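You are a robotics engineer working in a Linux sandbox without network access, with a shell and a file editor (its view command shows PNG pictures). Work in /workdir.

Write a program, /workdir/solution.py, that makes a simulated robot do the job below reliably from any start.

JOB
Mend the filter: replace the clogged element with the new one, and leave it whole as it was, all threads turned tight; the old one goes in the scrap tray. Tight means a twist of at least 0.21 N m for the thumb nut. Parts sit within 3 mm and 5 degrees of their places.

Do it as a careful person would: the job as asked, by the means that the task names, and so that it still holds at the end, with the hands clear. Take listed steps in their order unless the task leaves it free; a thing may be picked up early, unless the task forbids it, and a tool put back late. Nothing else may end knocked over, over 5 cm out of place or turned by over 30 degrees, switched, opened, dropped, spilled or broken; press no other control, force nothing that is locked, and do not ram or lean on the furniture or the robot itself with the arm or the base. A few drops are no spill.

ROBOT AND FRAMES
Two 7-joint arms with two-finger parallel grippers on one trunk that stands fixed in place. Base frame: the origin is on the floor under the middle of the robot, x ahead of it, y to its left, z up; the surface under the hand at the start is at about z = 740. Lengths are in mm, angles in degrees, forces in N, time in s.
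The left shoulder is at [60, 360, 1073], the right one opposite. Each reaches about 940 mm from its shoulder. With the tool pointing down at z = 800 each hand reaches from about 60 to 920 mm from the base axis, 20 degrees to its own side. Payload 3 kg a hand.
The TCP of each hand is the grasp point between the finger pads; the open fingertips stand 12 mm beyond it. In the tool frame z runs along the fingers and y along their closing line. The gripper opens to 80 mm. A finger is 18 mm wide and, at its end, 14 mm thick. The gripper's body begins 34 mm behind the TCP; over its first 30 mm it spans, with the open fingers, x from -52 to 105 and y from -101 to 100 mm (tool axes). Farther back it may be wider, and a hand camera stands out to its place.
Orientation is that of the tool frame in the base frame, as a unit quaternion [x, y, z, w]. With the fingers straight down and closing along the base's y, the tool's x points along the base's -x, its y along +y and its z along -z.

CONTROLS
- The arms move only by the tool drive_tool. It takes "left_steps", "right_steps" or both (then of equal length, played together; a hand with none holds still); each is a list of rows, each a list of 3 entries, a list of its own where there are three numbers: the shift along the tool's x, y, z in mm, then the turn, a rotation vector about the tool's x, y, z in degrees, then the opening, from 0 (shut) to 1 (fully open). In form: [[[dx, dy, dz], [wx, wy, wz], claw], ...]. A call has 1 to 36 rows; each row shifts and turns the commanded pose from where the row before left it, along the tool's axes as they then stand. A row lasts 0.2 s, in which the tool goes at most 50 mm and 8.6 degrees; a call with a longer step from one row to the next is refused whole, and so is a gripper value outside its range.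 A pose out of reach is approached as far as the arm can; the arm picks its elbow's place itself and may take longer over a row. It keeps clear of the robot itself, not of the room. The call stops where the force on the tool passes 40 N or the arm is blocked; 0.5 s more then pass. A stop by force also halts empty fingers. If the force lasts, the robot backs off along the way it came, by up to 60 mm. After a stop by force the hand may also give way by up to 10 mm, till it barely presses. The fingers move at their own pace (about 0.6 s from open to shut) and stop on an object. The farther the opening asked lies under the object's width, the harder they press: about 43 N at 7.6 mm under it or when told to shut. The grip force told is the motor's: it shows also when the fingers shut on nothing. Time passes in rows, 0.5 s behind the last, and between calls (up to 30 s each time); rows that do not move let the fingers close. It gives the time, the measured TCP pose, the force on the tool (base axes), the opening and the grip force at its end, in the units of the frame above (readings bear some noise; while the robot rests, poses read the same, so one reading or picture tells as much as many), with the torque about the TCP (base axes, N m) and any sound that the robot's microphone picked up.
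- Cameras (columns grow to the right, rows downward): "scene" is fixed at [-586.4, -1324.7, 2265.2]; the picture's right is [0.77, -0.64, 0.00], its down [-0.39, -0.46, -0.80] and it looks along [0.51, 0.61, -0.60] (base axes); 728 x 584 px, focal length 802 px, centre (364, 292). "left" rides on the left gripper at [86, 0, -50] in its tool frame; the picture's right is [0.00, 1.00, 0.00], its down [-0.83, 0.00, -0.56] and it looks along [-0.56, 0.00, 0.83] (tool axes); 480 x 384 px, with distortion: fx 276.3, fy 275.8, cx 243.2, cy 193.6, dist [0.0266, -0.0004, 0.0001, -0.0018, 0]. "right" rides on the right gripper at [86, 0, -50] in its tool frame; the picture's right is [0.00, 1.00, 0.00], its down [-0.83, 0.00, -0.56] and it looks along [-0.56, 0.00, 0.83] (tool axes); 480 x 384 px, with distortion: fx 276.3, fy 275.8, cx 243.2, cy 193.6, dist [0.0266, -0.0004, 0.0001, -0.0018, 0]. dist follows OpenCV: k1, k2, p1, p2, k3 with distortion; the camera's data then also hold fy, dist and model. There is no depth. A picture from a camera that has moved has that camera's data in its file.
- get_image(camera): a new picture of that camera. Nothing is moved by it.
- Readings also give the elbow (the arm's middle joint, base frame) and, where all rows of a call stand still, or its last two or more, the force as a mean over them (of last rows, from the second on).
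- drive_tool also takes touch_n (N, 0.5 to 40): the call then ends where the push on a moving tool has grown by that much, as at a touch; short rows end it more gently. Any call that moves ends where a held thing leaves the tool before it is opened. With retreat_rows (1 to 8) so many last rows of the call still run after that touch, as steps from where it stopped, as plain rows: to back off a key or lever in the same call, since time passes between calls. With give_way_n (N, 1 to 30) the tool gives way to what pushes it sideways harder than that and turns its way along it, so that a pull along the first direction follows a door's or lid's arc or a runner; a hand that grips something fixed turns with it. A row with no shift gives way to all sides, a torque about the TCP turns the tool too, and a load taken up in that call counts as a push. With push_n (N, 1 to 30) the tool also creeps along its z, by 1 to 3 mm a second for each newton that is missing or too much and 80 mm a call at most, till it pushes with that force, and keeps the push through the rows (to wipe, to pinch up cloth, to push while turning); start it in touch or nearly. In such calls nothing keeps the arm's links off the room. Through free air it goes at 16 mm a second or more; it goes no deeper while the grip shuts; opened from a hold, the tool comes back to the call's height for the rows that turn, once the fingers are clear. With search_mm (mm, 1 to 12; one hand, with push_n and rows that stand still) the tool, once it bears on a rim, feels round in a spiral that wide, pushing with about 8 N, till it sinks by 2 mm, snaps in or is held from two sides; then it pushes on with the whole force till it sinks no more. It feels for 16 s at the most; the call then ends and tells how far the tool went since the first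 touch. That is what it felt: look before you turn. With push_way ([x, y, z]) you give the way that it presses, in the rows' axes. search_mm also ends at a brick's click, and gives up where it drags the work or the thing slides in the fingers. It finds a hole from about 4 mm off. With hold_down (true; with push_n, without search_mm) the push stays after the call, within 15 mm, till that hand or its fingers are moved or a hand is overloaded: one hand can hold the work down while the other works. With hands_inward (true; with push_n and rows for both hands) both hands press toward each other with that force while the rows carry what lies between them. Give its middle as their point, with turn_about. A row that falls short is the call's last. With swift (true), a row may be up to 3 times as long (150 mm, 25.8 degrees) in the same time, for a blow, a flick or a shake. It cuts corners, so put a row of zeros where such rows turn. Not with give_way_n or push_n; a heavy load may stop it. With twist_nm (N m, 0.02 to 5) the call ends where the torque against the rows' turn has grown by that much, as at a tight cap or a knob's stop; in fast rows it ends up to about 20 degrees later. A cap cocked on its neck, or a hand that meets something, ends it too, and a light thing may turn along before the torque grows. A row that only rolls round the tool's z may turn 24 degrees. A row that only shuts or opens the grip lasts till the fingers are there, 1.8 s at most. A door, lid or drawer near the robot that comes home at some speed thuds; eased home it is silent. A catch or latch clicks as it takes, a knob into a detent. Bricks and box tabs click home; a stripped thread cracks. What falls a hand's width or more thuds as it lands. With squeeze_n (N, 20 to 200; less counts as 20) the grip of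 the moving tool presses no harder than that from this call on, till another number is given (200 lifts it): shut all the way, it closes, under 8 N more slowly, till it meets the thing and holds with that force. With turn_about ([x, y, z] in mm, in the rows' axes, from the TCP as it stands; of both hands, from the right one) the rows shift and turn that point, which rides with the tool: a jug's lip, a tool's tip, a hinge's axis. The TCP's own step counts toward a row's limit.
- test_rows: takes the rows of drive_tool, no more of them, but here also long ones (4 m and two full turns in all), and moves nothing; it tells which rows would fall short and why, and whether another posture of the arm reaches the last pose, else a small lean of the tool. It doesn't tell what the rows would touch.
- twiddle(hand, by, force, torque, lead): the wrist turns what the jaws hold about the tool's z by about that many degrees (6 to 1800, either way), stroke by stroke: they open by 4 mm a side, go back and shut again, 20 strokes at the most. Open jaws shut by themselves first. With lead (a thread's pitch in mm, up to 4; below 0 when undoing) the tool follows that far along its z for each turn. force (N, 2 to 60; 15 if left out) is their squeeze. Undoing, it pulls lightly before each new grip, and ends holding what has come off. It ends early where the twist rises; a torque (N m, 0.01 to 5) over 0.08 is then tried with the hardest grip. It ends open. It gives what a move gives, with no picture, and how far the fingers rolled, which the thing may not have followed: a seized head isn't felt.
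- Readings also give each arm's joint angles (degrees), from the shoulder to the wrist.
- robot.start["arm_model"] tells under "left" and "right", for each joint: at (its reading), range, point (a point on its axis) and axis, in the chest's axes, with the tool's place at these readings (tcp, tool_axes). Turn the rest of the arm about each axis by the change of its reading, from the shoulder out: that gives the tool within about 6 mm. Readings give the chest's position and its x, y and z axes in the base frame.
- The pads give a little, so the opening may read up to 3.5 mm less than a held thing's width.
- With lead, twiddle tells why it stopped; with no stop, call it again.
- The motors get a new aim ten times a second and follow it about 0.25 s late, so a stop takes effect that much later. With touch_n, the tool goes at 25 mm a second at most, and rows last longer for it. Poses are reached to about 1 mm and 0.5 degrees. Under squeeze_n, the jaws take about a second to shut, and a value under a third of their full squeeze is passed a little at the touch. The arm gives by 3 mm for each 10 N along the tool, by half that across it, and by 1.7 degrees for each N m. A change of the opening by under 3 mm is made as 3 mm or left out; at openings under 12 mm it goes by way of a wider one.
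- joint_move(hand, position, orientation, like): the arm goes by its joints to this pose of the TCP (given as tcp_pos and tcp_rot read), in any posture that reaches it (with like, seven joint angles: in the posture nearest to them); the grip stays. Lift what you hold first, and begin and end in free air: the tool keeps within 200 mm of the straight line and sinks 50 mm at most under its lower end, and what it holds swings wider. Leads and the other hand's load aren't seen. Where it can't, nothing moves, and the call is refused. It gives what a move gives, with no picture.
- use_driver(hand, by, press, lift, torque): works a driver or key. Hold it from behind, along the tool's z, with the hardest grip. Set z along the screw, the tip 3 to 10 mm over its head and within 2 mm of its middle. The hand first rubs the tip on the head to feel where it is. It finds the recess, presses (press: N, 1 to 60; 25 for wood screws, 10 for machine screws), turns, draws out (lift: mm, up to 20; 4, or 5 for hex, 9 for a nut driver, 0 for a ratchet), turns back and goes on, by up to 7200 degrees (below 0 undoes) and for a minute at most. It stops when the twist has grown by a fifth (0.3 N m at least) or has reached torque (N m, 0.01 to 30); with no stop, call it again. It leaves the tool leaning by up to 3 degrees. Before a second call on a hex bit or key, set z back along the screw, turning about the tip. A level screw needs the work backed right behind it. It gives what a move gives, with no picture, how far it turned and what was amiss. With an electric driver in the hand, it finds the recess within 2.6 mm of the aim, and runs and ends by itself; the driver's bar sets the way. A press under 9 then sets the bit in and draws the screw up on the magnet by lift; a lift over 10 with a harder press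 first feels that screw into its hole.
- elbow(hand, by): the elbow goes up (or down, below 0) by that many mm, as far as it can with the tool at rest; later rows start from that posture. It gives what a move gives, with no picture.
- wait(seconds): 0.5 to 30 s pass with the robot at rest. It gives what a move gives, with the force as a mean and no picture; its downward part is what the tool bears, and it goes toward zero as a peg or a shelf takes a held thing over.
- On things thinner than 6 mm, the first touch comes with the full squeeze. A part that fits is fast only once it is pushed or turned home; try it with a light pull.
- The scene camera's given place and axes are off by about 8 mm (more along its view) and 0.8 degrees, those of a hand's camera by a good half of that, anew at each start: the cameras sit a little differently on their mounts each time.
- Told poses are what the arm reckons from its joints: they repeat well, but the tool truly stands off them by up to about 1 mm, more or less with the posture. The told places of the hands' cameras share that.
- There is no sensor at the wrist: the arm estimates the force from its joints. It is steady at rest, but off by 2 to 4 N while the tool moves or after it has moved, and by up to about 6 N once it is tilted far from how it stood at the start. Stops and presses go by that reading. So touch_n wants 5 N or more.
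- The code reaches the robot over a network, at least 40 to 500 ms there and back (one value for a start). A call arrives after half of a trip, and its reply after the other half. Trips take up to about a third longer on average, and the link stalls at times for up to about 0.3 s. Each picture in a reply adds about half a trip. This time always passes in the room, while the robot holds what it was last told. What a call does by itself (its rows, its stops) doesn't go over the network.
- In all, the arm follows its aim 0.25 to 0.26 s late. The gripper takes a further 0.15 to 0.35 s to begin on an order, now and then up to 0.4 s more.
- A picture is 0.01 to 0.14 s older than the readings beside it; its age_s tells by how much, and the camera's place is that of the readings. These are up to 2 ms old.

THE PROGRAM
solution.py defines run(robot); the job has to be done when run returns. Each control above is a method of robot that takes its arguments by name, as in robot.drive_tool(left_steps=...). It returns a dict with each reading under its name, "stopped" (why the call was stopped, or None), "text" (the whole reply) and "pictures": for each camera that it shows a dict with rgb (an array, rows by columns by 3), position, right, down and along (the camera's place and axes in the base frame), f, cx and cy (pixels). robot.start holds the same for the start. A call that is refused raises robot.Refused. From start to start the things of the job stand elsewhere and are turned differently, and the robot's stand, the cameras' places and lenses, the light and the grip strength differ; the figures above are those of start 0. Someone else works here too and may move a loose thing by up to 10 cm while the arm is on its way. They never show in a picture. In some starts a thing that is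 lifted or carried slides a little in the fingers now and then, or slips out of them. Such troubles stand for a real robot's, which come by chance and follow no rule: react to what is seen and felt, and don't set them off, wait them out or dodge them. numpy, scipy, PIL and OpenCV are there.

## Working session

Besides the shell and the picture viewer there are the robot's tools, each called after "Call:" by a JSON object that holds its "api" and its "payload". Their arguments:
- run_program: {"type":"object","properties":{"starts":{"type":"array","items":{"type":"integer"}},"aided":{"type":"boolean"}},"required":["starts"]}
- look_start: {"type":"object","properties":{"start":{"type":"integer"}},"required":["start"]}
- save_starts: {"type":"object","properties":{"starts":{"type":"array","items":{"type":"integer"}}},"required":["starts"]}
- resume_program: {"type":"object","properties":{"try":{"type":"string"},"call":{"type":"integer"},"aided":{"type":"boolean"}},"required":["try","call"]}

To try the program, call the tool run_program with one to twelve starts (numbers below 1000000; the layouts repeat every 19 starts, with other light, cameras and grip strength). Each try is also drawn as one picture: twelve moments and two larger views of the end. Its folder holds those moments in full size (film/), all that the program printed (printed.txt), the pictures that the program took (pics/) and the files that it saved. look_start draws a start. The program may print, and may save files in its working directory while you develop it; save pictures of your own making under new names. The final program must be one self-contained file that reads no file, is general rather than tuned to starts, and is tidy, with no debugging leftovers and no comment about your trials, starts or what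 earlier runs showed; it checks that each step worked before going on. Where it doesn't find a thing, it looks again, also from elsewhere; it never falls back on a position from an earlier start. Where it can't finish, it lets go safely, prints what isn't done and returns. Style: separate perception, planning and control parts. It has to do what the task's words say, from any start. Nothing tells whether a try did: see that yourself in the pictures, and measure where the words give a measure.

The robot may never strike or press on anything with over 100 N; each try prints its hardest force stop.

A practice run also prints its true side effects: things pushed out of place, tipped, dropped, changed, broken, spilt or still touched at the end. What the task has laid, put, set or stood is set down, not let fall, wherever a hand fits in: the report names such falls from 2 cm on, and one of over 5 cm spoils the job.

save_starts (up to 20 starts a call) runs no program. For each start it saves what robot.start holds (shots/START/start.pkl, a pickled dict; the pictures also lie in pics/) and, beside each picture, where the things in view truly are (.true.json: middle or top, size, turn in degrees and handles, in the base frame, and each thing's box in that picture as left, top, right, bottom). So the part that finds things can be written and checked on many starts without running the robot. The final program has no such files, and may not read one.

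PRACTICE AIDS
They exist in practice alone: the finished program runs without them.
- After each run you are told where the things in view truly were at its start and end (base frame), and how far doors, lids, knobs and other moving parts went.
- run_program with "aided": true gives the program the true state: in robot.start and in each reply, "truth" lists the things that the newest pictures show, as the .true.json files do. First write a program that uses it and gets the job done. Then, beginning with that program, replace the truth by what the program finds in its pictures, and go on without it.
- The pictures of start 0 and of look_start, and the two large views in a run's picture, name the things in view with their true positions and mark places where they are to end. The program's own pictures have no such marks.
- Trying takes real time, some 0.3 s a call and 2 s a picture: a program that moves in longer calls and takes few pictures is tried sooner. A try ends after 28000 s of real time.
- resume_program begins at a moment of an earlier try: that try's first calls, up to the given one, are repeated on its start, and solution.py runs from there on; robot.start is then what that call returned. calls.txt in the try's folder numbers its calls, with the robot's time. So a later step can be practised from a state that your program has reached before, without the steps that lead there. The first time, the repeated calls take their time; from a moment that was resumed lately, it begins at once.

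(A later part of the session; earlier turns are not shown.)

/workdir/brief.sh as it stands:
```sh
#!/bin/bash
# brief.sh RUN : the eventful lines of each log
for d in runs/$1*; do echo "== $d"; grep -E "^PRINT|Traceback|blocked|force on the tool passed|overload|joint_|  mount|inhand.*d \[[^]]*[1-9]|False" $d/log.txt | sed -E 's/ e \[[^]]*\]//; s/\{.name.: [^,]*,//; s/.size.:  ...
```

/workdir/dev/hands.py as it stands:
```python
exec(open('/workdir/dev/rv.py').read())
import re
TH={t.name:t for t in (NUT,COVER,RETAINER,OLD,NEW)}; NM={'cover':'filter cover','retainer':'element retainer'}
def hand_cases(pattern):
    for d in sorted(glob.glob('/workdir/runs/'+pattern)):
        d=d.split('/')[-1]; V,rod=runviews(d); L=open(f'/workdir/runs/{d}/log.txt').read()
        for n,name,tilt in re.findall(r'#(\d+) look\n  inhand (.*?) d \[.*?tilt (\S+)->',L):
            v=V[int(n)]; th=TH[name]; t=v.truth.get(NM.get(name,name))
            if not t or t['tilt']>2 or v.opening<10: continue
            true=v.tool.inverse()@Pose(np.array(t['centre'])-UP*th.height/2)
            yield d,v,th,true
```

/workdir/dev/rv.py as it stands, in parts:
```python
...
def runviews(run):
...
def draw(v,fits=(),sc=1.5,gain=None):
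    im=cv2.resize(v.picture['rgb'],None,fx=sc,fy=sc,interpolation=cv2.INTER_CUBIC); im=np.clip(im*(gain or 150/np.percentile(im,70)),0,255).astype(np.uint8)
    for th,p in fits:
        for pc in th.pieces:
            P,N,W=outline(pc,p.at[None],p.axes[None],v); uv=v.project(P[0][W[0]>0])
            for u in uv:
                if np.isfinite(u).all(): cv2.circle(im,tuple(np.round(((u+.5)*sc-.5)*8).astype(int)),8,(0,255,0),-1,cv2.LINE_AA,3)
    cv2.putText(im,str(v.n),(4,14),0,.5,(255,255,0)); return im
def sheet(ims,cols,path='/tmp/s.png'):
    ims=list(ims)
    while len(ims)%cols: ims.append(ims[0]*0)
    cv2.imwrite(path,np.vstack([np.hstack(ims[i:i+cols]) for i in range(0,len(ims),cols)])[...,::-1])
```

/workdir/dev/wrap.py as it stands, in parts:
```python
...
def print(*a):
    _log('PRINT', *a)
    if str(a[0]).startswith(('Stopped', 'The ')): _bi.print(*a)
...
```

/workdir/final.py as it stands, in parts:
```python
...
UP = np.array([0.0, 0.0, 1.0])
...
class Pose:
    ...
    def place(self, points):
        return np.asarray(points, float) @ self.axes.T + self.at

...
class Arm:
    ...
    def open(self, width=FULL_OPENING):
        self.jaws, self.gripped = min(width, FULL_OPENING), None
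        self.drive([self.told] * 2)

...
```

```bash
cd /workdir && cat dev/mock.py; ./brief.sh 015 170 | head -150
```

```text
import pickle,json,sys,time,glob
exec(open('final.py').read())
np.set_printoptions(precision=0,suppress=True,linewidth=200)
class Mock:
    class Refused(Exception): pass
    def __init__(s,n):
        s.start=pickle.load(open(f'shots/{n}/start.pkl','rb')); s.st={k:v for k,v in s.start.items() if k!='pictures'}; s.job=None; s.rows=0; s.minroom=99; s.carry=0
        s.T=pickle.load(open('dev/layouts.pkl','rb'))[n]
        s.ch={k:Chain(s.start['arm_model'][k],Pose(np.array(s.start['chest position']))) for k in('left','right')}
    def drive_tool(s,left_steps=None,right_steps=None,**o):
        k='left' if left_steps else 'right'; rows=left_steps or right_steps; st=s.st=dict(s.st); st['stopped']=None
        p=Pose(np.array(st[k+'_tcp_pos']),Rotation.from_quat(st[k+'_tcp_rot']).as_matrix()); q=np.array(st[k+'_joint angles']); ch=s.ch[k]
        for d,w,c in rows:
            assert np.linalg.norm(d)<=50 and np.linalg.norm(w)<=8.6,(d,w)
            p0=p; p=p@Pose(np.array(d),Rotation.from_rotvec(np.radians(w)).as_matrix()); s.rows+=1; j=s.job
            if j and j.load: s.carry+=1
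            for _ in range(3):
                tool,points,axes=ch.forward(q); miss=np.r_[(p.at-tool.at)/300,Rotation.from_matrix(p.axes@tool.axes.T).as_rotvec()]
                J=np.vstack([np.cross(axes,tool.at-points).T/300,axes.T]); q=q+np.degrees(J.T@np.linalg.solve(J@J.T+1e-4*np.eye(6),miss))
            s.minroom=min(s.minroom,ch.room(q).min())
            if 'touch_n' in o and j.load:
                th,h=j.load; P=p@h; z=surface(th,P)[:,2].min()-750
                fl=(166 if th is NUT else th.seat) if gap_xy(P.at,j.scene.rod)<10 else 4 if gap_xy(P.at,j.scene.places[TRAY].at)<50 else 0
                if z<fl: p.at=p.at+UP*(fl-z); st['stopped']='touch'; break
                if p.at[2]>p0.at[2]+1: p=p0; st['stopped']='touch'; break
        st[k+'_tcp_pos']=p.at; st[k+'_tcp_rot']=Rotation.from_matrix(p.axes).as_quat(); st[k+'_joint angles']=q
        st[k+'_opening']=max(c*80,s.w if c==0 else 0)
        if o.get('twist_nm')==0.45: st['stopped']='torque'
        return st
    def joint_move(s,hand,position,orientation,like):
        q=np.array(like); q[1]=10; p=Pose(np.array(position),Rotation.from_quat(orientation).as_matrix()); ch=s.ch['left']; s.jm=getattr(s,'jm',0)+1
        for _ in range(30):
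            tool,points,axes=ch.forward(q); miss=np.r_[(p.at-tool.at)/300,Rotation.from_matrix(p.axes@tool.axes.T).as_rotvec()]
            J=np.vstack([np.cross(axes,tool.at-points).T/300,axes.T]); q=q+np.degrees(J.T@np.linalg.solve(J@J.T+1e-3*np.eye(6),miss))*0.5
        s.st=dict(s.st); s.st['left_joint angles']=q; return s.st
    def twiddle(s,by,**o):
        st=s.st=dict(s.st); st['stopped']='twist'; st['left_grasp_force']=30*(by<0); st['left_opening']=30 if by<0 else 48
        st['left_tcp_pos']=st['left_tcp_pos']+UP*(-6*np.sign(by))
        if by>0: s.job.scene.places[NUT].at[2]=910
        return st
def bare_bench(v,spots,r): return np.ones(len(spots),bool)
def pose_in_hand(t,h,v): return h
def mock(n,edit=None,verbose=False):
    r=Mock(n); T=r.T; out=[]
    class J(Job):
        def look(s): return None
        def find_filter(s):
            s.go([Aim(np.array([450,-40,1190.]),0,12)]); F=[t['centre'] for k,t in T.items() if k in('thumb nut','filter cover')]
            F=F[0] if F else np.array(T['scrap tray']['centre'])+[10,160,0]
            nut=np.array([*F[:2],910.]); ok=''
            for roll,tilt,it in SIGHTINGS: ok+='x' if s.go([aim_to_see(nut+UP*16,it,s.arm.chain.bearing(nut)+roll,tilt)]) else '-'
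            out.append(ok); s.scene.rod=nut-UP*160; s.scene.places={t:Pose(s.scene.rod+UP*t.seat) for t in STACK if t is not NEW}
        def find_the_rest(s):
            out.append(str(len(s.look_at(s.scene.rod+[0,170,0],430,[30])))); P=s.scene.places; P[TRAY]=Pose(s.scene.rod+[-10,-160,0]); L=T['leaflet']; R=turn('z',L['yaw']+90)
            s.scene.bare=grid(s.scene.rod + [40, 220, 0], (100, 220, 0), 20); P[LEAFLET]=Pose(np.array(L['centre'])-29.5*R[:,0],R@turn('y',-63)); P[NEW]=Pose(np.array([*T['new element']['centre'][:2],750.]))
        def see_again(s,t,p): s.scene.places[t]=p; return p
        def believe(s,*a): return True
        def straighten(s): Job.straighten(s)
        def search(s,t): s.scene.places[t]=s.dropped(t)
        def approach(s,t):
            w=Job.approach(s,t); r.w=w; a=s.arm.aim; out.append('%s<%.0f/%.0f'%(t.name[:3],a.yaw-s.arm.chain.bearing(a.at),a.tilt)); return w
        def let_go(s,rise):
            a=s.arm.aim; p=s.last=Job.let_go(s,rise); out.append('>%.0f,%.0f@%.0f/%.0f%s'%(*(p.at-s.scene.rod)[:2],a.yaw-s.arm.chain.bearing(a.at),a.tilt,' L%.0f'%p.lean if p.lean>1 else '')); return p
    globals()['resting_poses']=lambda *a,**k:[]
    j=r.job=J(r); r.w=0; t=time.time()
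    if edit: edit(j,r)
    try: j.mend(); res='ok'
    except (Stuck,Setback) as e: res='FAIL '+str(e)
    print(n,res,j.scene.rod[:2],'rows',r.rows,r.carry,'room %.0f'%r.minroom,'jm',getattr(r,'jm',0),'%.0fs'%(time.time()-t),' '.join(out))
if __name__=='__main__':
    for n in map(int,sys.argv[1:]):
        try: mock(n)
        except AttributeError as e: print(n,'ERR',e)
== runs/015_start0
  mount 9 [ 5.1 -1.8 -2.4] [410.    0.8 910.5] 0.10 first [412.1  -8.9 910.3]
  believe leaflet False [(0.35, 62), (0.28, 63), (0.26, 63)] None
  believe leaflet False [(0.29, 63), (0.25, 61), (0.22, 63)]  'centre': [682.0, -10.0, 883.0], 'yaw': -94.0, 'tilt': 0
  believe leaflet False [(0.36, 62), (0.33, 62), (0.13, 62)]  'centre': [682.0, -10.0, 883.0], 'yaw': -94.0, 'tilt': 0
  believe leaflet False [(0.31, 63), (0.28, 63), (0.09, 63)] None
  inhand retainer d [4.1 0.7 3.9] tilt 0.0->-7.0 0.51 ERR [-1.6  1.3 -0.1] tilt 1
  inhand clogged element d [-3.6 -0.7  3.2] tilt 45.1->45.1 0.91 ERR [-0.3  0.7 -4.6] tilt 0
  inhand new element d [-3.5 -0.1  4.4] tilt 45.3->45.1 0.85 ERR [-0.6 -0.1 -5.2] tilt 0
PRINT cover: it slipped out of the fingers
PRINT Stopped: the hand can't get at the cover. Not done: cover on the filter, thumb nut on the filter, thumb nut tight.
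== runs/015_start1
  mount 9 [-1.7  3.9 -3.9] [410.5  50.9 910.2] 0.09 first [408.6  50.8 905.4]
  #30 t78.9 twidd 0 {'by': -1800, 'force': 30, 'lead': -1.0} [409.7  50.3 927.7] y-33 t1 F [-11.6   6.7  10. ] o 30.0 j [-48, -9, 91, 142, 14, 40, -2] the force on the to
  #32 t81.3 drive 3  [408.1  51.3 932.2] y-33 t1 F [2.8 0.4 1.5] o 29.8 j [-43, -9, 85, 142, 14, 40, -2] stopped in row 3 the force on the tool passed its limit at 50 N (
PRINT thumb nut: the hand didn't get through: stopped in row 3 (left hand): the force on the tool passed its limit at 50 N (the readings are from after the stop); the com
  #33 t82.5 drive 3  [407.5  52.  934.2] y-33 t1 F [ 1.4  0.5 -1.1] o 29.5 j [-41, -9, 83, 142, 14, 41, -2] stopped in row 3 the force on the tool passed its limit at 40 
PRINT thumb nut: the hand didn't get through: stopped in row 3 (left hand): the force on the tool passed its limit at 40 N (the readings are from after the stop); the com
PRINT thumb nut: it slipped out of the fingers
  believe thumb nut False [(-0.0, 0)]  'centre': [410.0, 50.0, 919.0], 'yaw': -138.0, 'tilt': 0
PRINT thumb nut: it isn't where it should be
  inhand thumb nut d [ 24.4  -0.  -19.3] tilt -0.1->-30.8 0.57 ERR [-17.1 -11.3  17.5] tilt 0
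  believe thumb nut False [(0.09, 0)]  'centre': [510.0, 223.0, 758.0], 'yaw': -101.0, 'tilt': 0
PRINT thumb nut: it isn't where it should be
  inhand clogged element d [-5.2  0.8 -3.4] tilt 45.1->52.1 0.96 ERR [ 0.8 -2.4 -1.7] tilt 1
PRINT The filter is mended, and the clogged element is in the scrap tray.
== runs/015_start11
  mount 9 [-0.3  0.8 -0.1] [409.8  49.7 910.7] 0.09 first [410.   47.5 909.5]
  believe leaflet False [(0.16, 64), (0.13, 64), (0.1, 61)] None
  believe leaflet False [(0.12, 63), (0.09, 64), (0.07, 63)]  'centre': [670.0, 103.0, 883.0], 'yaw': -106.0, 'tilt': 0
  believe leaflet False [(0.14, 65), (0.13, 62), (0.11, 67)]  'centre': [670.0, 103.0, 883.0], 'yaw': -106.0, 'tilt': 0
  believe leaflet False [(0.16, 64), (0.15, 63), (0.09, 62)] None
PRINT retainer: it slipped out of the fingers
PRINT clogged element: it slipped out of the fingers
  inhand clogged element d [-7.  -0.1 -3.5] tilt 45.0->52.2 0.94 ERR [ 3.7 -0.3 -1.8] tilt 0
PRINT cover: it slipped out of the fingers
  believe cover False [(0.37, 91), (0.37, 91), (0.36, 90), (0.26, 59)]  'centre': [476.0, 173.0, 791.0], 'yaw': -30.0, 'tilt': 90
  believe cover False [(0.23, 91), (0.2, 115), (0.2, 0), (0.18, 91)]  'centre': [476.0, 173.0, 791.0], 'yaw': -30.0, 'tilt': 90
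  believe cover False [(0.39, 91), (0.39, 91), (0.39, 91), (0.27, 59)]  'centre': [476.0, 173.0, 791.0], 'yaw': -30.0, 'tilt': 90
PRINT Stopped: the hand can't get at the cover. Not done: cover on the filter, thumb nut on the filter, thumb nut tight.
== runs/015_start12
  mount 6 [-5.  -4.4 -0.5] [760.2  50.8 911.1] 0.05 first [766.9  55.6 912.9]
  inhand thumb nut d [0.7 0.  2. ] tilt 0.0->4.6 0.49 ERR [ 0.1 -2.2  1.7] tilt 1
PRINT clogged element: the tray doesn't stay in its place
PRINT The filter is mended, and the clogged element is in the scrap tray.
== runs/015_start15
  mount 9 [ 2.8 -2.1 -8.7] [409.6 -50.2 910.6] 0.07 first [413.5 -52.9 902. ]
  believe leaflet False [(0.28, 63), (0.24, 62), (0.08, 64)] None
  believe leaflet False [(0.28, 63), (0.24, 63), (0.21, 63)]  'centre': [709.0, -5.0, 883.0], 'yaw': -78.0, 'tilt': 0
  believe leaflet False [(0.29, 63), (0.27, 63), (0.19, 63)]  'centre': [709.0, -5.0, 883.0], 'yaw': -78.0, 'tilt': 0
  believe leaflet False [(0.21, 63), (0.18, 63), (0.12, 62)] None
PRINT clogged element: the tray doesn't stay in its place
PRINT clogged element: the tray doesn't stay in its place
PRINT clogged element: it slipped out of the fingers
  believe new element False [(0.06, 0)]  'centre': [340.0, 78.0, 785.0], 'yaw': -14.0, 'tilt': 0
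PRINT new element: it isn't where it should be
PRINT The filter is mended, and the clogged element is in the scrap tray.
== runs/015_start17
  mount 9 [-0.8 -1.7  1.8] [509.6 -49.2 910.7] 0.05 first [510.6 -49.6 913.4]
  believe scrap tray False [(0.38, 0), (0.26, 0), (0.21, 0)]  'centre': [500.0, -210.0, 767.0], 'yaw': -90.0, 'tilt': 0
PRINT new element: the hand didn't get through: fell short
PRINT thumb nut: it slipped out of the fingers
PRINT The filter is mended, and the clogged element is in the scrap tray.
== runs/015_start2
  mount 9 [-3.3 -4.   5.1] [560.4  50.  910.6] 0.12 first [562.7  52.2 914.8]
  believe scrap tray False [(0.27, 0), (0.24, 0), (0.07, 0)]  'centre': [550.0, -110.0, 767.0], 'yaw': -90.0, 'tilt': 0
  inhand clogged element d [-1.8  0.1  4.6] tilt 45.1->45.1 0.92 ERR [ 0.4 -0.3 -3.5] tilt 0
PRINT The filter is mended, and the clogged element is in the scrap tray.
== runs/015_start3
  mount 9 [-2.3 -0.3 -0.8] [459.9   0.3 911. ] 0.07 first [459.7   3.9 908.6]
  believe scrap tray False [(0.25, 0), (0.21, 0), (0.14, 0)]  'centre': [450.0, -160.0, 767.0], 'yaw': -90.0, 'tilt': 0
  inhand clogged element d [-3.2  0.4  4.2] tilt 44.8->44.7 0.97 ERR [ 0.2 -0.1 -2.7] tilt 0
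  inhand thumb nut d [ 23.7   0.  -15.6] tilt -0.2->-30.4 0.70 ERR [-18.4   8.1  15. ] tilt 0
PRINT thumb nut: its thread hasn't caught
PRINT thumb nut: its thread hasn't caught
PRINT Stopped: there is no room to set the thumb nut down. Not done: thumb nut on the filter, thumb nut tight.
== runs/015_start4
  mount 9 [ 6.2 -4.9  9.6] [460.9 100.2 910.4] 0.21 first [463.5  93.2 919. ]
  inhand thumb nut d [-5.9  0.2 11.6] tilt -0.0->4.9 0.55 ERR [ 3.  -4.2 -3.5] tilt 1
  believe scrap tray False [(0.32, 0), (0.23, 0), (0.21, 0)]  'centre': [450.0, -60.0, 767.0], 'yaw': -90.0, 'tilt': 0
PRINT new element: the hand didn't get through: fell short
PRINT The filter is mended, and the clogged element is in the scrap tray.
== runs/015_start5
  mount 9 [-0.5 -3.9  2.9] [ 460.  -100.6  911.1] 0.11 first [ 462.8 -103.   918.1]
PRINT cover: it slipped out of the fingers
  inhand clogged element d [-5.9  0.4 -0.9] tilt 45.2->52.3 0.91 ERR [-3.6 -1.8 -2.4] tilt 1
  believe new element False [(0.03, 0)]  'centre': [310.0, -178.0, 785.0], 'yaw': -6.0, 'tilt': 0
PRINT new element: it isn't where it should be
PRINT The filter is mended, and the clogged element is in the scrap tray.
== runs/015_start8
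  mount 9 [ 1.1 -0.1 -1. ] [710.5   0.2 911.4] 0.08 first [712.5  -2.5 912.3]
PRINT thumb nut: it slipped out of the fingers
PRINT new element: it slipped out of the fingers
  believe new element False [(0.15, 93), (0.13, 152), (0.13, 12), (0.13, 0)]  'centre': [711.0, 226.0, 777.0], 'yaw': -44.0, 'tilt': 90
  believe new element False [(0.78, 180), (0.78, 180), (0.78, 0), (0.4, 163)]  'centre': [711.0, 226.0, 777.0], 'yaw': -44.0, 'tilt': 90
  believe new element False [(0.08, 84), (0.08, 90), (0.07, 0), (0.06, 0)]  'centre': [711.0, 226.0, 777.0], 'yaw': -44.0, 'tilt': 90
  believe new element False [(0.37, 90), (0.37, 90), (0.32, 90), (0.27, 109)]  'centre': [711.0, 226.0, 777.0], 'yaw': -44.0, 'tilt': 90
  believe new element False [(0.14, 79), (0.13, 101), (0.13, 79), (0.13, 90)]  'centre': [711.0, 226.0, 777.0], 'yaw': -44.0, 'tilt': 90
PRINT Stopped: the new element is lost. Not done: new element on the filter, retainer on the filter, cover on the filter, thumb nut on the filter, thumb nut tight.
== runs/015_start9
  mount 9 [ 3.7 -0.5 -3. ] [459.3 -49.7 910.2] 0.07 first [460.3 -55.  907.5]
  believe scrap tray False [(0.32, 0), (0.27, 0), (0.26, 0)]  'centre': [450.0, -210.0, 767.0], 'yaw': -90.0, 'tilt': 0
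PRINT The filter is mended, and the clogged element is in the scrap tray.
```

View /workdir/runs/015_start0/film.png

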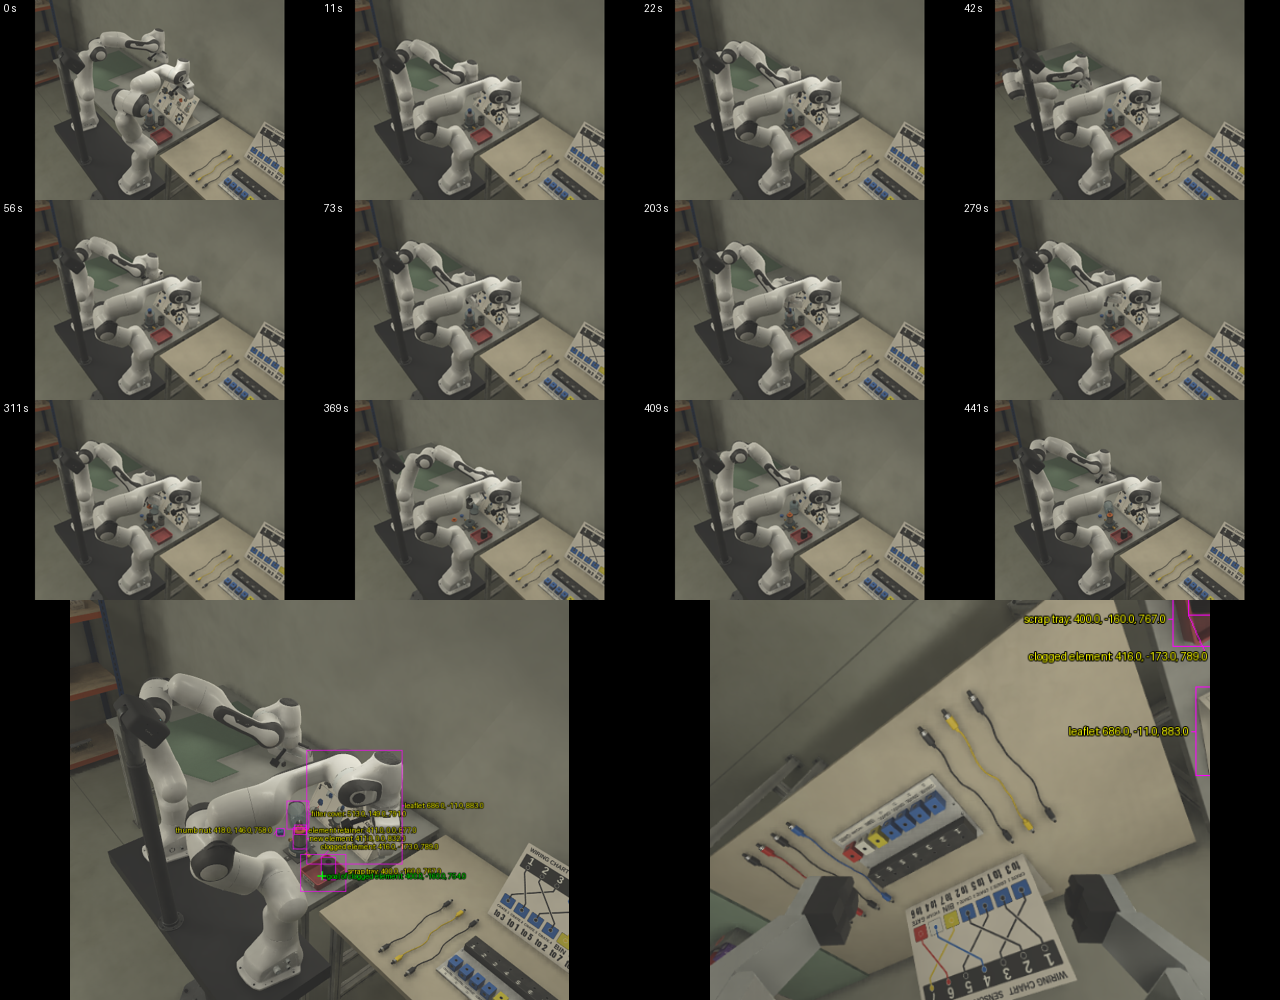

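```bash
cd /workdir && ls runs/015_start0 runs/015_start0/film; cat runs/015_start0/printed.txt | tail -20; cut -c1-190 runs/015_start8/log.txt | sed -n '/PUT_ON_ROD new/,$p' | head -70
```

```text
runs/015_start0:
calls.txt
film
film.png
log.txt
pics
printed.txt
rec.pkl
solution.py

runs/015_start0/film:
00_0s.png
01_11s.png
02_22s.png
03_42s.png
04_56s.png
05_73s.png
06_203s.png
07_279s.png
08_311s.png
09_369s.png
10_409s.png
11_441s.png
Stopped: the hand can't get at the cover. Not done: cover on the filter, thumb nut on the filter, thumb nut tight.
PUT_ON_ROD new element
  #97 t355.0 drive 9  [ 710.8    5.8 1008.4] y-130 t45 e [ 0.3  5.6 -1.3] F [ 0.2 -1.8  0.3] o 0.0 j [37, 39, 2, 77, -49, 71, -72] stopped in row 9 the held thing left the tool heard: thud
PRINT new element: it slipped out of the fingers
  #98 t356.6 drive 2  [ 711.     5.6 1008.5] y-130 t45 e [ 0.2 -0.2  0.1] F [-0.5 -1.7 -1.1] o 67.5 j [37, 39, 2, 77, -49, 71, -72] 
SEARCH new element
  #99 t360.9 drive 18  [ 641.9    3.7 1022.5] y1 t0 e [ 0.2 -0.4  0.7] F [-0.5  1.1 -0.3] o 67.5 j [31, 26, 0, 90, 0, 64, 33] 
  #100 look
  #101 t364.4 drive 13  [ 721.1   74.  1021.8] y-99 t-0 e [ 0.  -0.1  0. ] F [-1.3  0.2 -0.6] o 67.5 j [14, 34, 14, 77, -8, 69, -71] 
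  #102 look
  #103 t370.2 drive 13  [ 641.7    4.5 1021.8] y2 t-0 e [-0.   0.4  0. ] F [-1.   0.3  0.6] o 67.5 j [30, 26, 1, 90, 0, 64, 33] 
  #104 look
  #105 t373.6 drive 13  [ 721.6   73.5 1022.4] y-99 t-0 e [ 0.5 -0.6  0.6] F [-1.5 -0.5 -0.5] o 67.5 j [13, 35, 14, 77, -9, 70, -71] 
  #106 look
  #107 t379.4 drive 13  [ 594.2   -2.4 1110.4] y1 t-0 e [-0.2 -0.4  0.6] F [ 0.1 -1.3 -0.9] o 67.5 j [29, 16, 6, 92, -2, 72, 37] 
  #108 look
  #109 t382.8 drive 13  [ 729.3  114.7 1110.9] y-99 t0 e [ 0.7 -0.1  1.1] F [-2.5 -0.5  1.1] o 67.5 j [11, 31, 13, 69, -7, 80, -76] 
  #110 look
  #111 t391.0 drive 16  [ 604.4  251.8 1110.1] y25 t-0 e [-0.7  0.2  0.3] F [ 0.  -0.2 -1.1] o 67.5 j [11, 0, 1, 113, 0, 67, 36] 
  #112 look
  #113 t394.4 drive 13  [ 680.6  412.5 1110.2] y-75 t0 e [-0.4  0.1  0.4] F [-2.8  0.  -0.2] o 67.5 j [-2, 12, -3, 97, 1, 71, -81] 
  #114 look
INSPECT new element
INSPECT new element
  #115 t400.7 drive 10  [ 708.7   39.4 1058.7] y-99 t0 e [-1.1 -0.4 -0.3] F [-2.8  0.2 -0.2] o 67.5 j [21, 34, 7, 72, -4, 75, -71] 
  #116 look
  #117 t404.4 drive 14  [ 663.    -8.2 1058.7] y11 t0 e [-0.   0.  -0.3] F [-0.9 -0.6  0.5] o 67.5 j [36, 30, -7, 78, 4, 72, 40] 
  #118 look
  believe new element False [(0.15, 93), (0.13, 152), (0.13, 12), (0.13, 0)] {'name': 'new element', 'centre': [711.0, 226.0, 777.0], 'size': [54.0, 54.0, 70.0], 'yaw': -44.0, 'tilt': 90, 'f
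  #119 t408.2 drive 8  [ 394.3  100.6 1109.7] y-0 t-0 e [-0.1  0.5 -0.1] F [-0.6 -0.6  0.4] o 67.5 j [43, -24, -5, 137, -2, 66, 39] 
  #120 look
  #121 t411.7 drive 13  [ 530.6  214.  1110. ] y-100 t-0 e [-0.  -0.5  0.2] F [-1.7 -0.1 -0.5] o 67.5 j [51, -13, -31, 125, -7, 66, -77] 
  #122 look
INSPECT new element
  #123 t421.3 drive 10  [707.8 -88.5 978.1] y-108 t0 e [ 0.1 -0.3  0.1] F [-1.3 -0.5 -0.2] o 67.5 j [44, 57, -19, 46, 16, 79, -78] 
  #124 look
  #125 t425.0 drive 14  [ 654.8 -129.3  978.2] y3 t-0 e [ 0.2 -0.3  0.2] F [ 0.5 -0.6 -0.2] o 67.5 j [58, 53, -34, 58, 28, 76, 31] 
  #126 look
  believe new element False [(0.78, 180), (0.78, 180), (0.78, 0), (0.4, 163)] {'name': 'new element', 'centre': [711.0, 226.0, 777.0], 'size': [54.0, 54.0, 70.0], 'yaw': -44.0, 'tilt': 90, '
  #127 t431.3 drive 17  [ 635.9  511.1 1109. ] y50 t0 e [-0.4  0.2 -0.8] F [-0.6 -1.1 -1.3] o 67.5 j [48, 17, -69, 104, 17, 71, 24] 
  #128 look
  #129 t434.8 drive 13  [ 634.8  687.5 1108.3] y-50 t-0 e [-0.7 -1.2 -1.5] F [-2.4 -0.9 -0.5] o 67.5 j [8, 26, -47, 86, 20, 77, -91] 
  #130 look
INSPECT new element
  #131 t439.5 drive 4  [ 478.5  709.5 1137.9] y-34 t-0 e [-1.1 -0.6 -0.9] F [-0.2 -1.  -2.1] o 67.5 j [16, -5, -54, 112, -4, 71, -71] 
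  #132 look
  #133 t443.2 drive 14  [ 503.7  647.2 1137.9] y76 t-0 e [ 0.3 -0.2 -0.9] F [-1.6  1.4 -1.4] o 67.5 j [13, -8, -44, 115, -6, 71, 48] 
  #134 look
  believe new element False [(0.08, 84), (0.08, 90), (0.07, 0), (0.06, 0)] {'name': 'new element', 'centre': [711.0, 226.0, 777.0], 'size': [54.0, 54.0, 70.0], 'yaw': -44.0, 'tilt': 90, 'foo
  #135 t448.0 drive 12  [ 810.1  293.2 1108.5] y30 t-0 e [ 0.8 -0.1 -1.3] F [ 0.1  0.4 -0.5] o 67.5 j [16, 46, -23, 47, 16, 89, 29] 
  #136 look
  #137 t451.1 drive 7  [ 801.7  392.  1108.8] y-21 t0 e [-0.2  0.9 -1. ] F [-1.5 -1.3 -0.9] o 67.5 j [7, 41, -17, 54, 11, 86, -27] 
  #138 look
  #139 t458.6 drive 10  [ 422.9  373.8 1109.5] y41 t-0 e [-0.4  0.3 -0.3] F [-0.7  0.  -1. ] o 67.5 j [15, -36, -14, 146, -9, 69, 47] 
  #140 look
  #141 t462.3 drive 13  [ 450.1  550.1 1109.2] y-59 t-0 e [-0.1  0.8 -0.6] F [-1.6 -1.2 -1.1] o 67.5 j [33, -35, -50, 134, -28, 73, -61] 
  #142 look
INSPECT new element
  #143 t470.0 drive 1  [ 450.2  549.8 1110.5] y-58 t-0 e [ 0.   0.3 -0.9] F [-1.3 -1.2 -0.4] o 67.5 j [33, -36, -50, 134, -28, 73, -61] 
  #144 t472.4 joint 0 {'position': [450.1658517583516, 549.5976750323731, 1111.138063390214], 'orientation': [0.48933012601066966, 0.8720986337960092, -1.3034162397984692e-05, 2.322987001153
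  #145 t475.3 drive 11  [701.9 259.3 973.9] y-82 t0 e [ 0.2  0.6 -0.1] F [-2.5  0.   0.2] o 67.5 j [-4, 24, 14, 101, -7, 56, -69] 
  #146 look
  #147 t479.1 drive 14  [671.1 199.5 973.9] y28 t-0 e [ 0.2  0.3 -0.1] F [-0.6  1.5 -1.3] o 67.5 j [14, 20, 1, 106, 0, 53, 43] 
  #148 look
  believe new element False [(0.37, 90), (0.37, 90), (0.32, 90), (0.27, 109)] {'name': 'new element', 'centre': [711.0, 226.0, 777.0], 'size': [54.0, 54.0, 70.0], 'yaw': -44.0, 'tilt': 90, '
INSPECT new element
  #149 t484.2 drive 14  [480.4 309.3 965.8] y-82 t-0 e [-0.1  0.3 -0.2] F [ 0.2 -1.8 -0.6] o 67.5 j [6, -12, 1, 150, 0, 42, -76] 
  #150 look
  #151 t487.8 drive 14  [450.4 250.  965. ] y28 t-0 e [ 0.4  0.7 -1. ] F [ 0.3 -0.7 -0.5] o 67.5 j [-3, -16, 19, 153, 7, 42, 39] 
  #152 look
  believe new element False [(0.14, 79), (0.13, 101), (0.13, 79), (0.13, 90)] {'name': 'new element', 'centre': [711.0, 226.0, 777.0], 'size': [54.0, 54.0, 70.0], 'yaw': -44.0, 'tilt': 90, '
```

```bash
cd /workdir && cat > /tmp/v.py <<'E'
exec(open('dev/rv.py').read())
ims=[]
V,rod=runviews('015_start8'); ims+=[draw(V[n],sc=1.1) for n in (146,148)]
V,rod=runviews('015_start0'); K=sorted(V); print(K[-6:]); ims+=[draw(V[n],sc=1.1) for n in K[-2:]]
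V,rod=runviews('015_start11'); K=sorted(V); print(K[-6:]); ims+=[draw(V[n],sc=1.1) for n in K[-2:]]
sheet(ims,3)
E
python /tmp/v.py
```

```text
[120, 122, 130, 132, 134, 136]
[161, 163, 165, 167, 169, 171]
```

View /tmp/s.png

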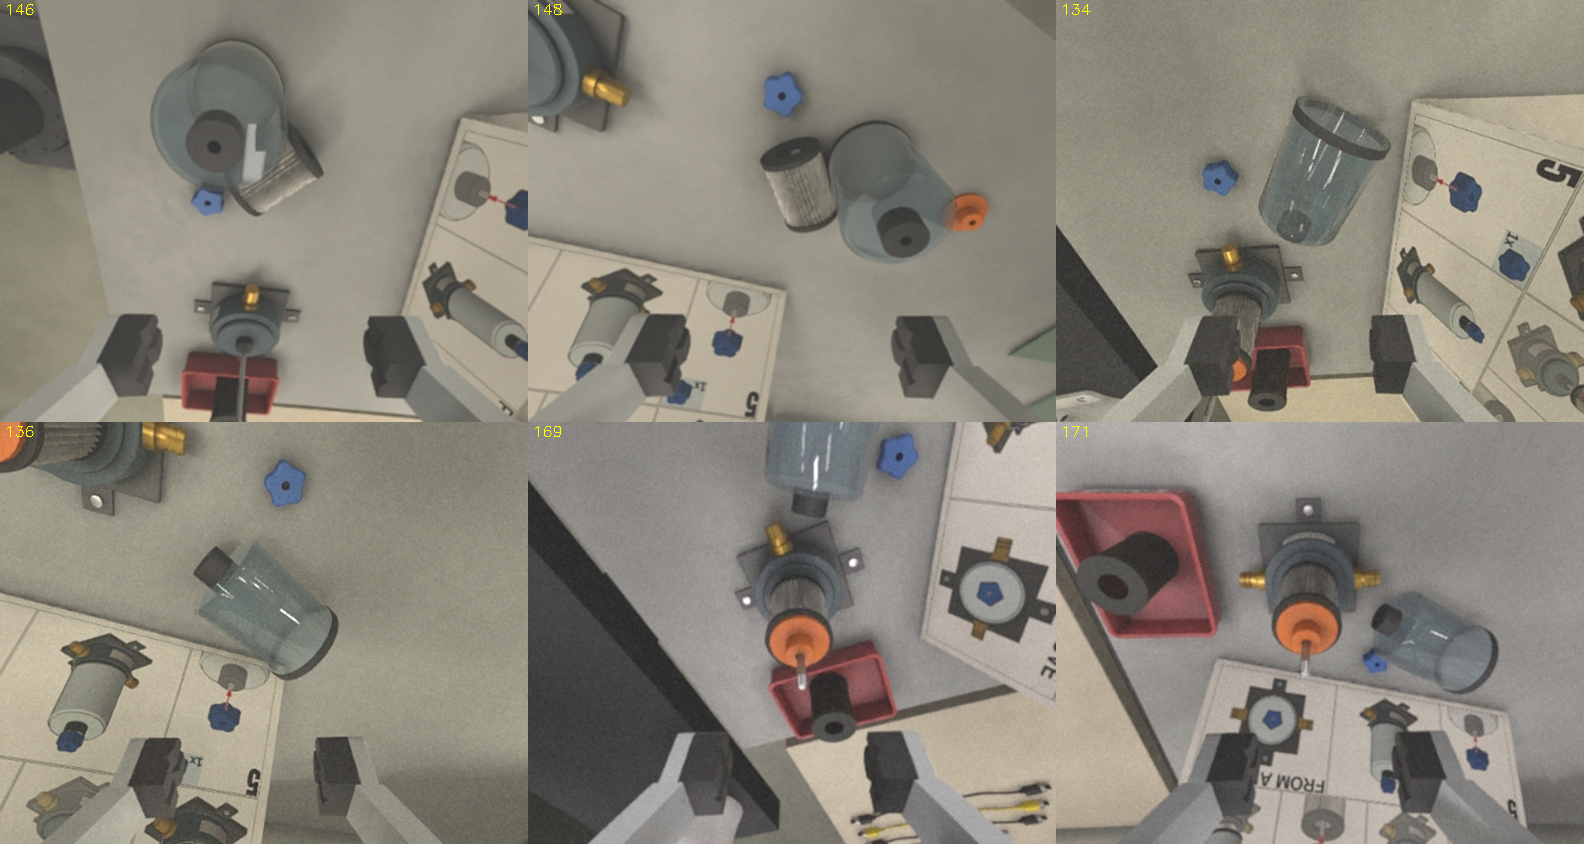

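```bash
cd /workdir && cat > /tmp/v.py <<'E'
exec(open('dev/hands.py').read())
for d,v,th,true in hand_cases('01[45]_*'):
    P=v.tool@true; off=P.place(UP*th.grip)-v.tool.at
    if np.linalg.norm(off)>2.6: print(d,v.n,th.name,'base',off,'tool',v.tool.axes.T@off)
E
python /tmp/v.py; grep -h "twidd" runs/015_start1/log.txt runs/015_start2/log.txt | cut -c1-260
```

```text
014_start6 114 new element base [ 0.4 -0.1 -3.3] tool [-2.6 -0.2  2.1]
014_start6 128 new element base [ 0.9  0.1 -4.3] tool [-3.7 -0.2  2.4]
015_start0 70 retainer base [-0.7  0.6 -3.5] tool [0.9 0.2 3.5]
015_start0 88 clogged element base [-0.4 -0.4 -2.7] tool [-2.3 -0.2  1.5]
015_start0 102 new element base [ 0.2  0.1 -2.6] tool [-2.   0.2  1.7]
015_start1 126 clogged element base [ 0.1  0.6 -3.5] tool [-2.1  0.2  2.9]
015_start1 140 new element base [-0.8 -1.2 -3.6] tool [-3.5 -0.6  1.6]
015_start11 104 clogged element base [-1.4  0.1 -3.8] tool [-1.7  0.1  3.7]
015_start11 118 new element base [-0.1  0.  -2.6] tool [-1.9  0.   1.8]
015_start12 30 thumb nut base [-0.2  0.3 -3.4] tool [-0.3  0.2  3.4]
015_start12 79 clogged element base [-1.1  0.4 -4.2] tool [-3.8 -0.2  2.1]
015_start12 95 new element base [-0.3  0.7 -3.2] tool [-2.6 -0.6  1.9]
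015_start15 99 clogged element base [-1.  -1.  -4.2] tool [-2.1  0.7  3.8]
015_start15 155 new element base [ 1.3  1.2 -3.4] tool [-3.6  0.4  1.2]
015_start17 62 retainer base [-0.1 -0.2 -2.6] tool [-0.2  0.   2.6]
015_start17 76 clogged element base [ 0.1  0.1 -4. ] tool [-2.7 -0.1  2.9]
015_start17 90 new element base [ 1.8 -1.2 -4.2] tool [-1.6  1.   4.3]
015_start2 36 thumb nut base [ 0.6 -0.8 -2.6] tool [-0.9 -0.5  2.6]
015_start2 80 clogged element base [ 1.1  1.7 -4.4] tool [-1.7 -0.3  4.5]
015_start2 94 new element base [ 0.8  2.3 -3.5] tool [ 1.1 -0.2  4.1]
015_start2 107 new element base [-0.4 -0.6 -3.6] tool [-2.3 -0.6  2.8]
015_start3 64 retainer base [-0.9  0.1 -2.5] tool [0.7 0.5 2.5]
015_start3 78 clogged element base [-0.   0.6 -4.1] tool [-3.   0.6  2.8]
015_start3 92 new element base [-1.5  0.  -5. ] tool [-2.8 -1.1  4.3]
015_start3 105 retainer base [ 0.3  0.5 -4.3] tool [-0.4  0.5  4.3]
015_start4 36 thumb nut base [ 0.2  0.  -8.2] tool [-0.1  0.1  8.2]
015_start4 76 clogged element base [ 0.6 -0.5 -3.2] tool [-2.6  0.6  1.9]
015_start4 91 new element base [ 0.4  0.4 -2.9] tool [-1.7  0.2  2.4]
015_start5 80 clogged element base [ 3.3  1.1 -4.3] tool [-0.6  0.1  5.5]
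015_start5 106 new element base [ 0.1  1.1 -4.7] tool [-2.5  0.   4.1]
015_start8 84 clogged element base [ 1.4  0.1 -3.6] tool [-1.6 -0.1  3.5]
015_start9 76 clogged element base [ 0.8  0.7 -3.3] tool [-1.6 -0.1  3.1]
015_start9 90 new element base [ 2.1 -0.4 -3.6] tool [-1.1  0.6  4. ]
015_start9 118 cover base [-0.6 -2.  -1.9] tool [-2.   0.4  1.9]
  #30 t78.9 twidd 0 {'by': -1800, 'force': 30, 'lead': -1.0} [409.7  50.3 927.7] y-33 t1 e [-0.9 -0.6  2.2] F [-11.6   6.7  10. ] o 30.0 j [-48, -9, 91, 142, 14, 40, -2] the force on the tool passed its limit at 49 N (the readings are from after the stop) stop
  #66 t201.0 twidd 0 {'by': -1800, 'force': 30, 'lead': -1.0} [409.8  49.6 928.7] y58 t-0 e [-0.7 -1.1  1.9] F [0.2 0.7 0.3] o 47.0 j [20, -1, 22, 143, -1, 37, 100]  stops so far: 3, the hardest at 50 N fingers rolled: -780.0 strokes: 5
  #67 t264.5 twidd 0 {'by': -1800, 'force': 30, 'lead': -1.0} [410.3  50.5 929.6] y49 t-1 e [0.5 0.9 0.9] F [-1.8  1.3  0.7] o 47.0 j [20, -1, 22, 143, -1, 38, 91]  stops so far: 3, the hardest at 50 N fingers rolled: -710.0 strokes: 5
  #68 t297.1 twidd 0 {'by': -1800, 'force': 30, 'lead': -1.0} [409.9  50.1 936. ] y49 t-1 e [-0.4 -0.4  6.4] F [-0.9 -0.5  0.2] o 30.1 j [20, -1, 22, 142, 0, 39, 90] it has come off its thread and is still held stops so far: 3, the hardest at 50 N fingers roll
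  #194 t584.4 twidd 0 {'by': 1800, 'force': 20, 'lead': 1.0, 'torque': 0.3} [410.3  50.  927.4] y133 t1 e [-0.2 -0.7 -2.8] F [-0.9  2.   0.5] o 47.8 j [24, 0, 17, 143, 0, 36, -186]  stops so far: 3, the hardest at 50 N fingers rolled: 970.0 strokes: 6
  #195 t649.4 twidd 0 {'by': 1800, 'force': 20, 'lead': 1.0, 'torque': 0.3} [410.2  50.4 925.8] y133 t1 e [-0.1  0.4 -1.6] F [0.  0.1 0.4] o 47.5 j [23, 0, 19, 144, 2, 36, -187]  stops so far: 3, the hardest at 50 N fingers rolled: 900.0 strokes: 6
  #196 t685.0 twidd 0 {'by': 1800, 'force': 20, 'lead': 1.0, 'torque': 0.3} [410.1  50.4 925.1] y-59 t-1 e [-0.1 -0.  -0.7] F [-0.2  0.6  0.4] o 47.2 j [21, 0, 20, 144, 1, 36, -18] the twist at the wrist rose to the torque asked for stops so far: 3, the hardes
  #30 t108.3 twidd 0 {'by': -1800, 'force': 30, 'lead': -1.0} [560.   50.5 928.5] y57 t0 e [-0.4  0.7  3.1] F [-0.6 -2.3  1.1] o 47.3 j [19, 18, 13, 118, -6, 45, 93]  fingers rolled: -770.0 strokes: 5
  #31 t182.6 twidd 0 {'by': -1800, 'force': 30, 'lead': -1.0} [560.   49.9 931.4] y68 t0 e [ 0.  -0.6  2.9] F [-0.4 -2.  -1. ] o 47.3 j [28, 17, 4, 119, -1, 44, 100]  fingers rolled: -910.0 strokes: 6
  #32 t227.3 twidd 0 {'by': -1800, 'force': 30, 'lead': -1.0} [559.5  50.4 938.3] y68 t-0 e [-0.5  0.5  6.9] F [-0.3 -3.4  0.3] o 29.9 j [30, 16, 2, 118, -1, 46, 100] it has come off its thread and is still held fingers rolled: -540.0 strokes: 4
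  #158 t479.0 twidd 0 {'by': 1800, 'force': 20, 'lead': 1.0, 'torque': 0.3} [560.3  50.1 927.9] y109 t1 e [-0.3  0.2 -3.3] F [-0.8 -2.3  1.3] o 47.6 j [-15, 25, 49, 118, -26, 47, -202]  fingers rolled: 990.0 strokes: 7
  #159 t543.2 twidd 0 {'by': 1800, 'force': 20, 'lead': 1.0, 'torque': 0.3} [560.2  50.3 926.3] y109 t1 e [-0.1  0.2 -1.6] F [ 0.6 -2.   0.8] o 47.3 j [-16, 26, 50, 118, -25, 47, -203]  fingers rolled: 900.0 strokes: 6
  #160 t568.9 twidd 0 {'by': 1800, 'force': 20, 'lead': 1.0, 'torque': 0.3} [559.1  50.4 925.2] y173 t-0 e [-1.1  0.1 -1.1] F [-0.1 -2.2  0.2] o 47.3 j [-6, 22, 39, 118, -18, 46, -144] the twist at the wrist rose to the torque asked for fingers rolled: 135.0 s
```

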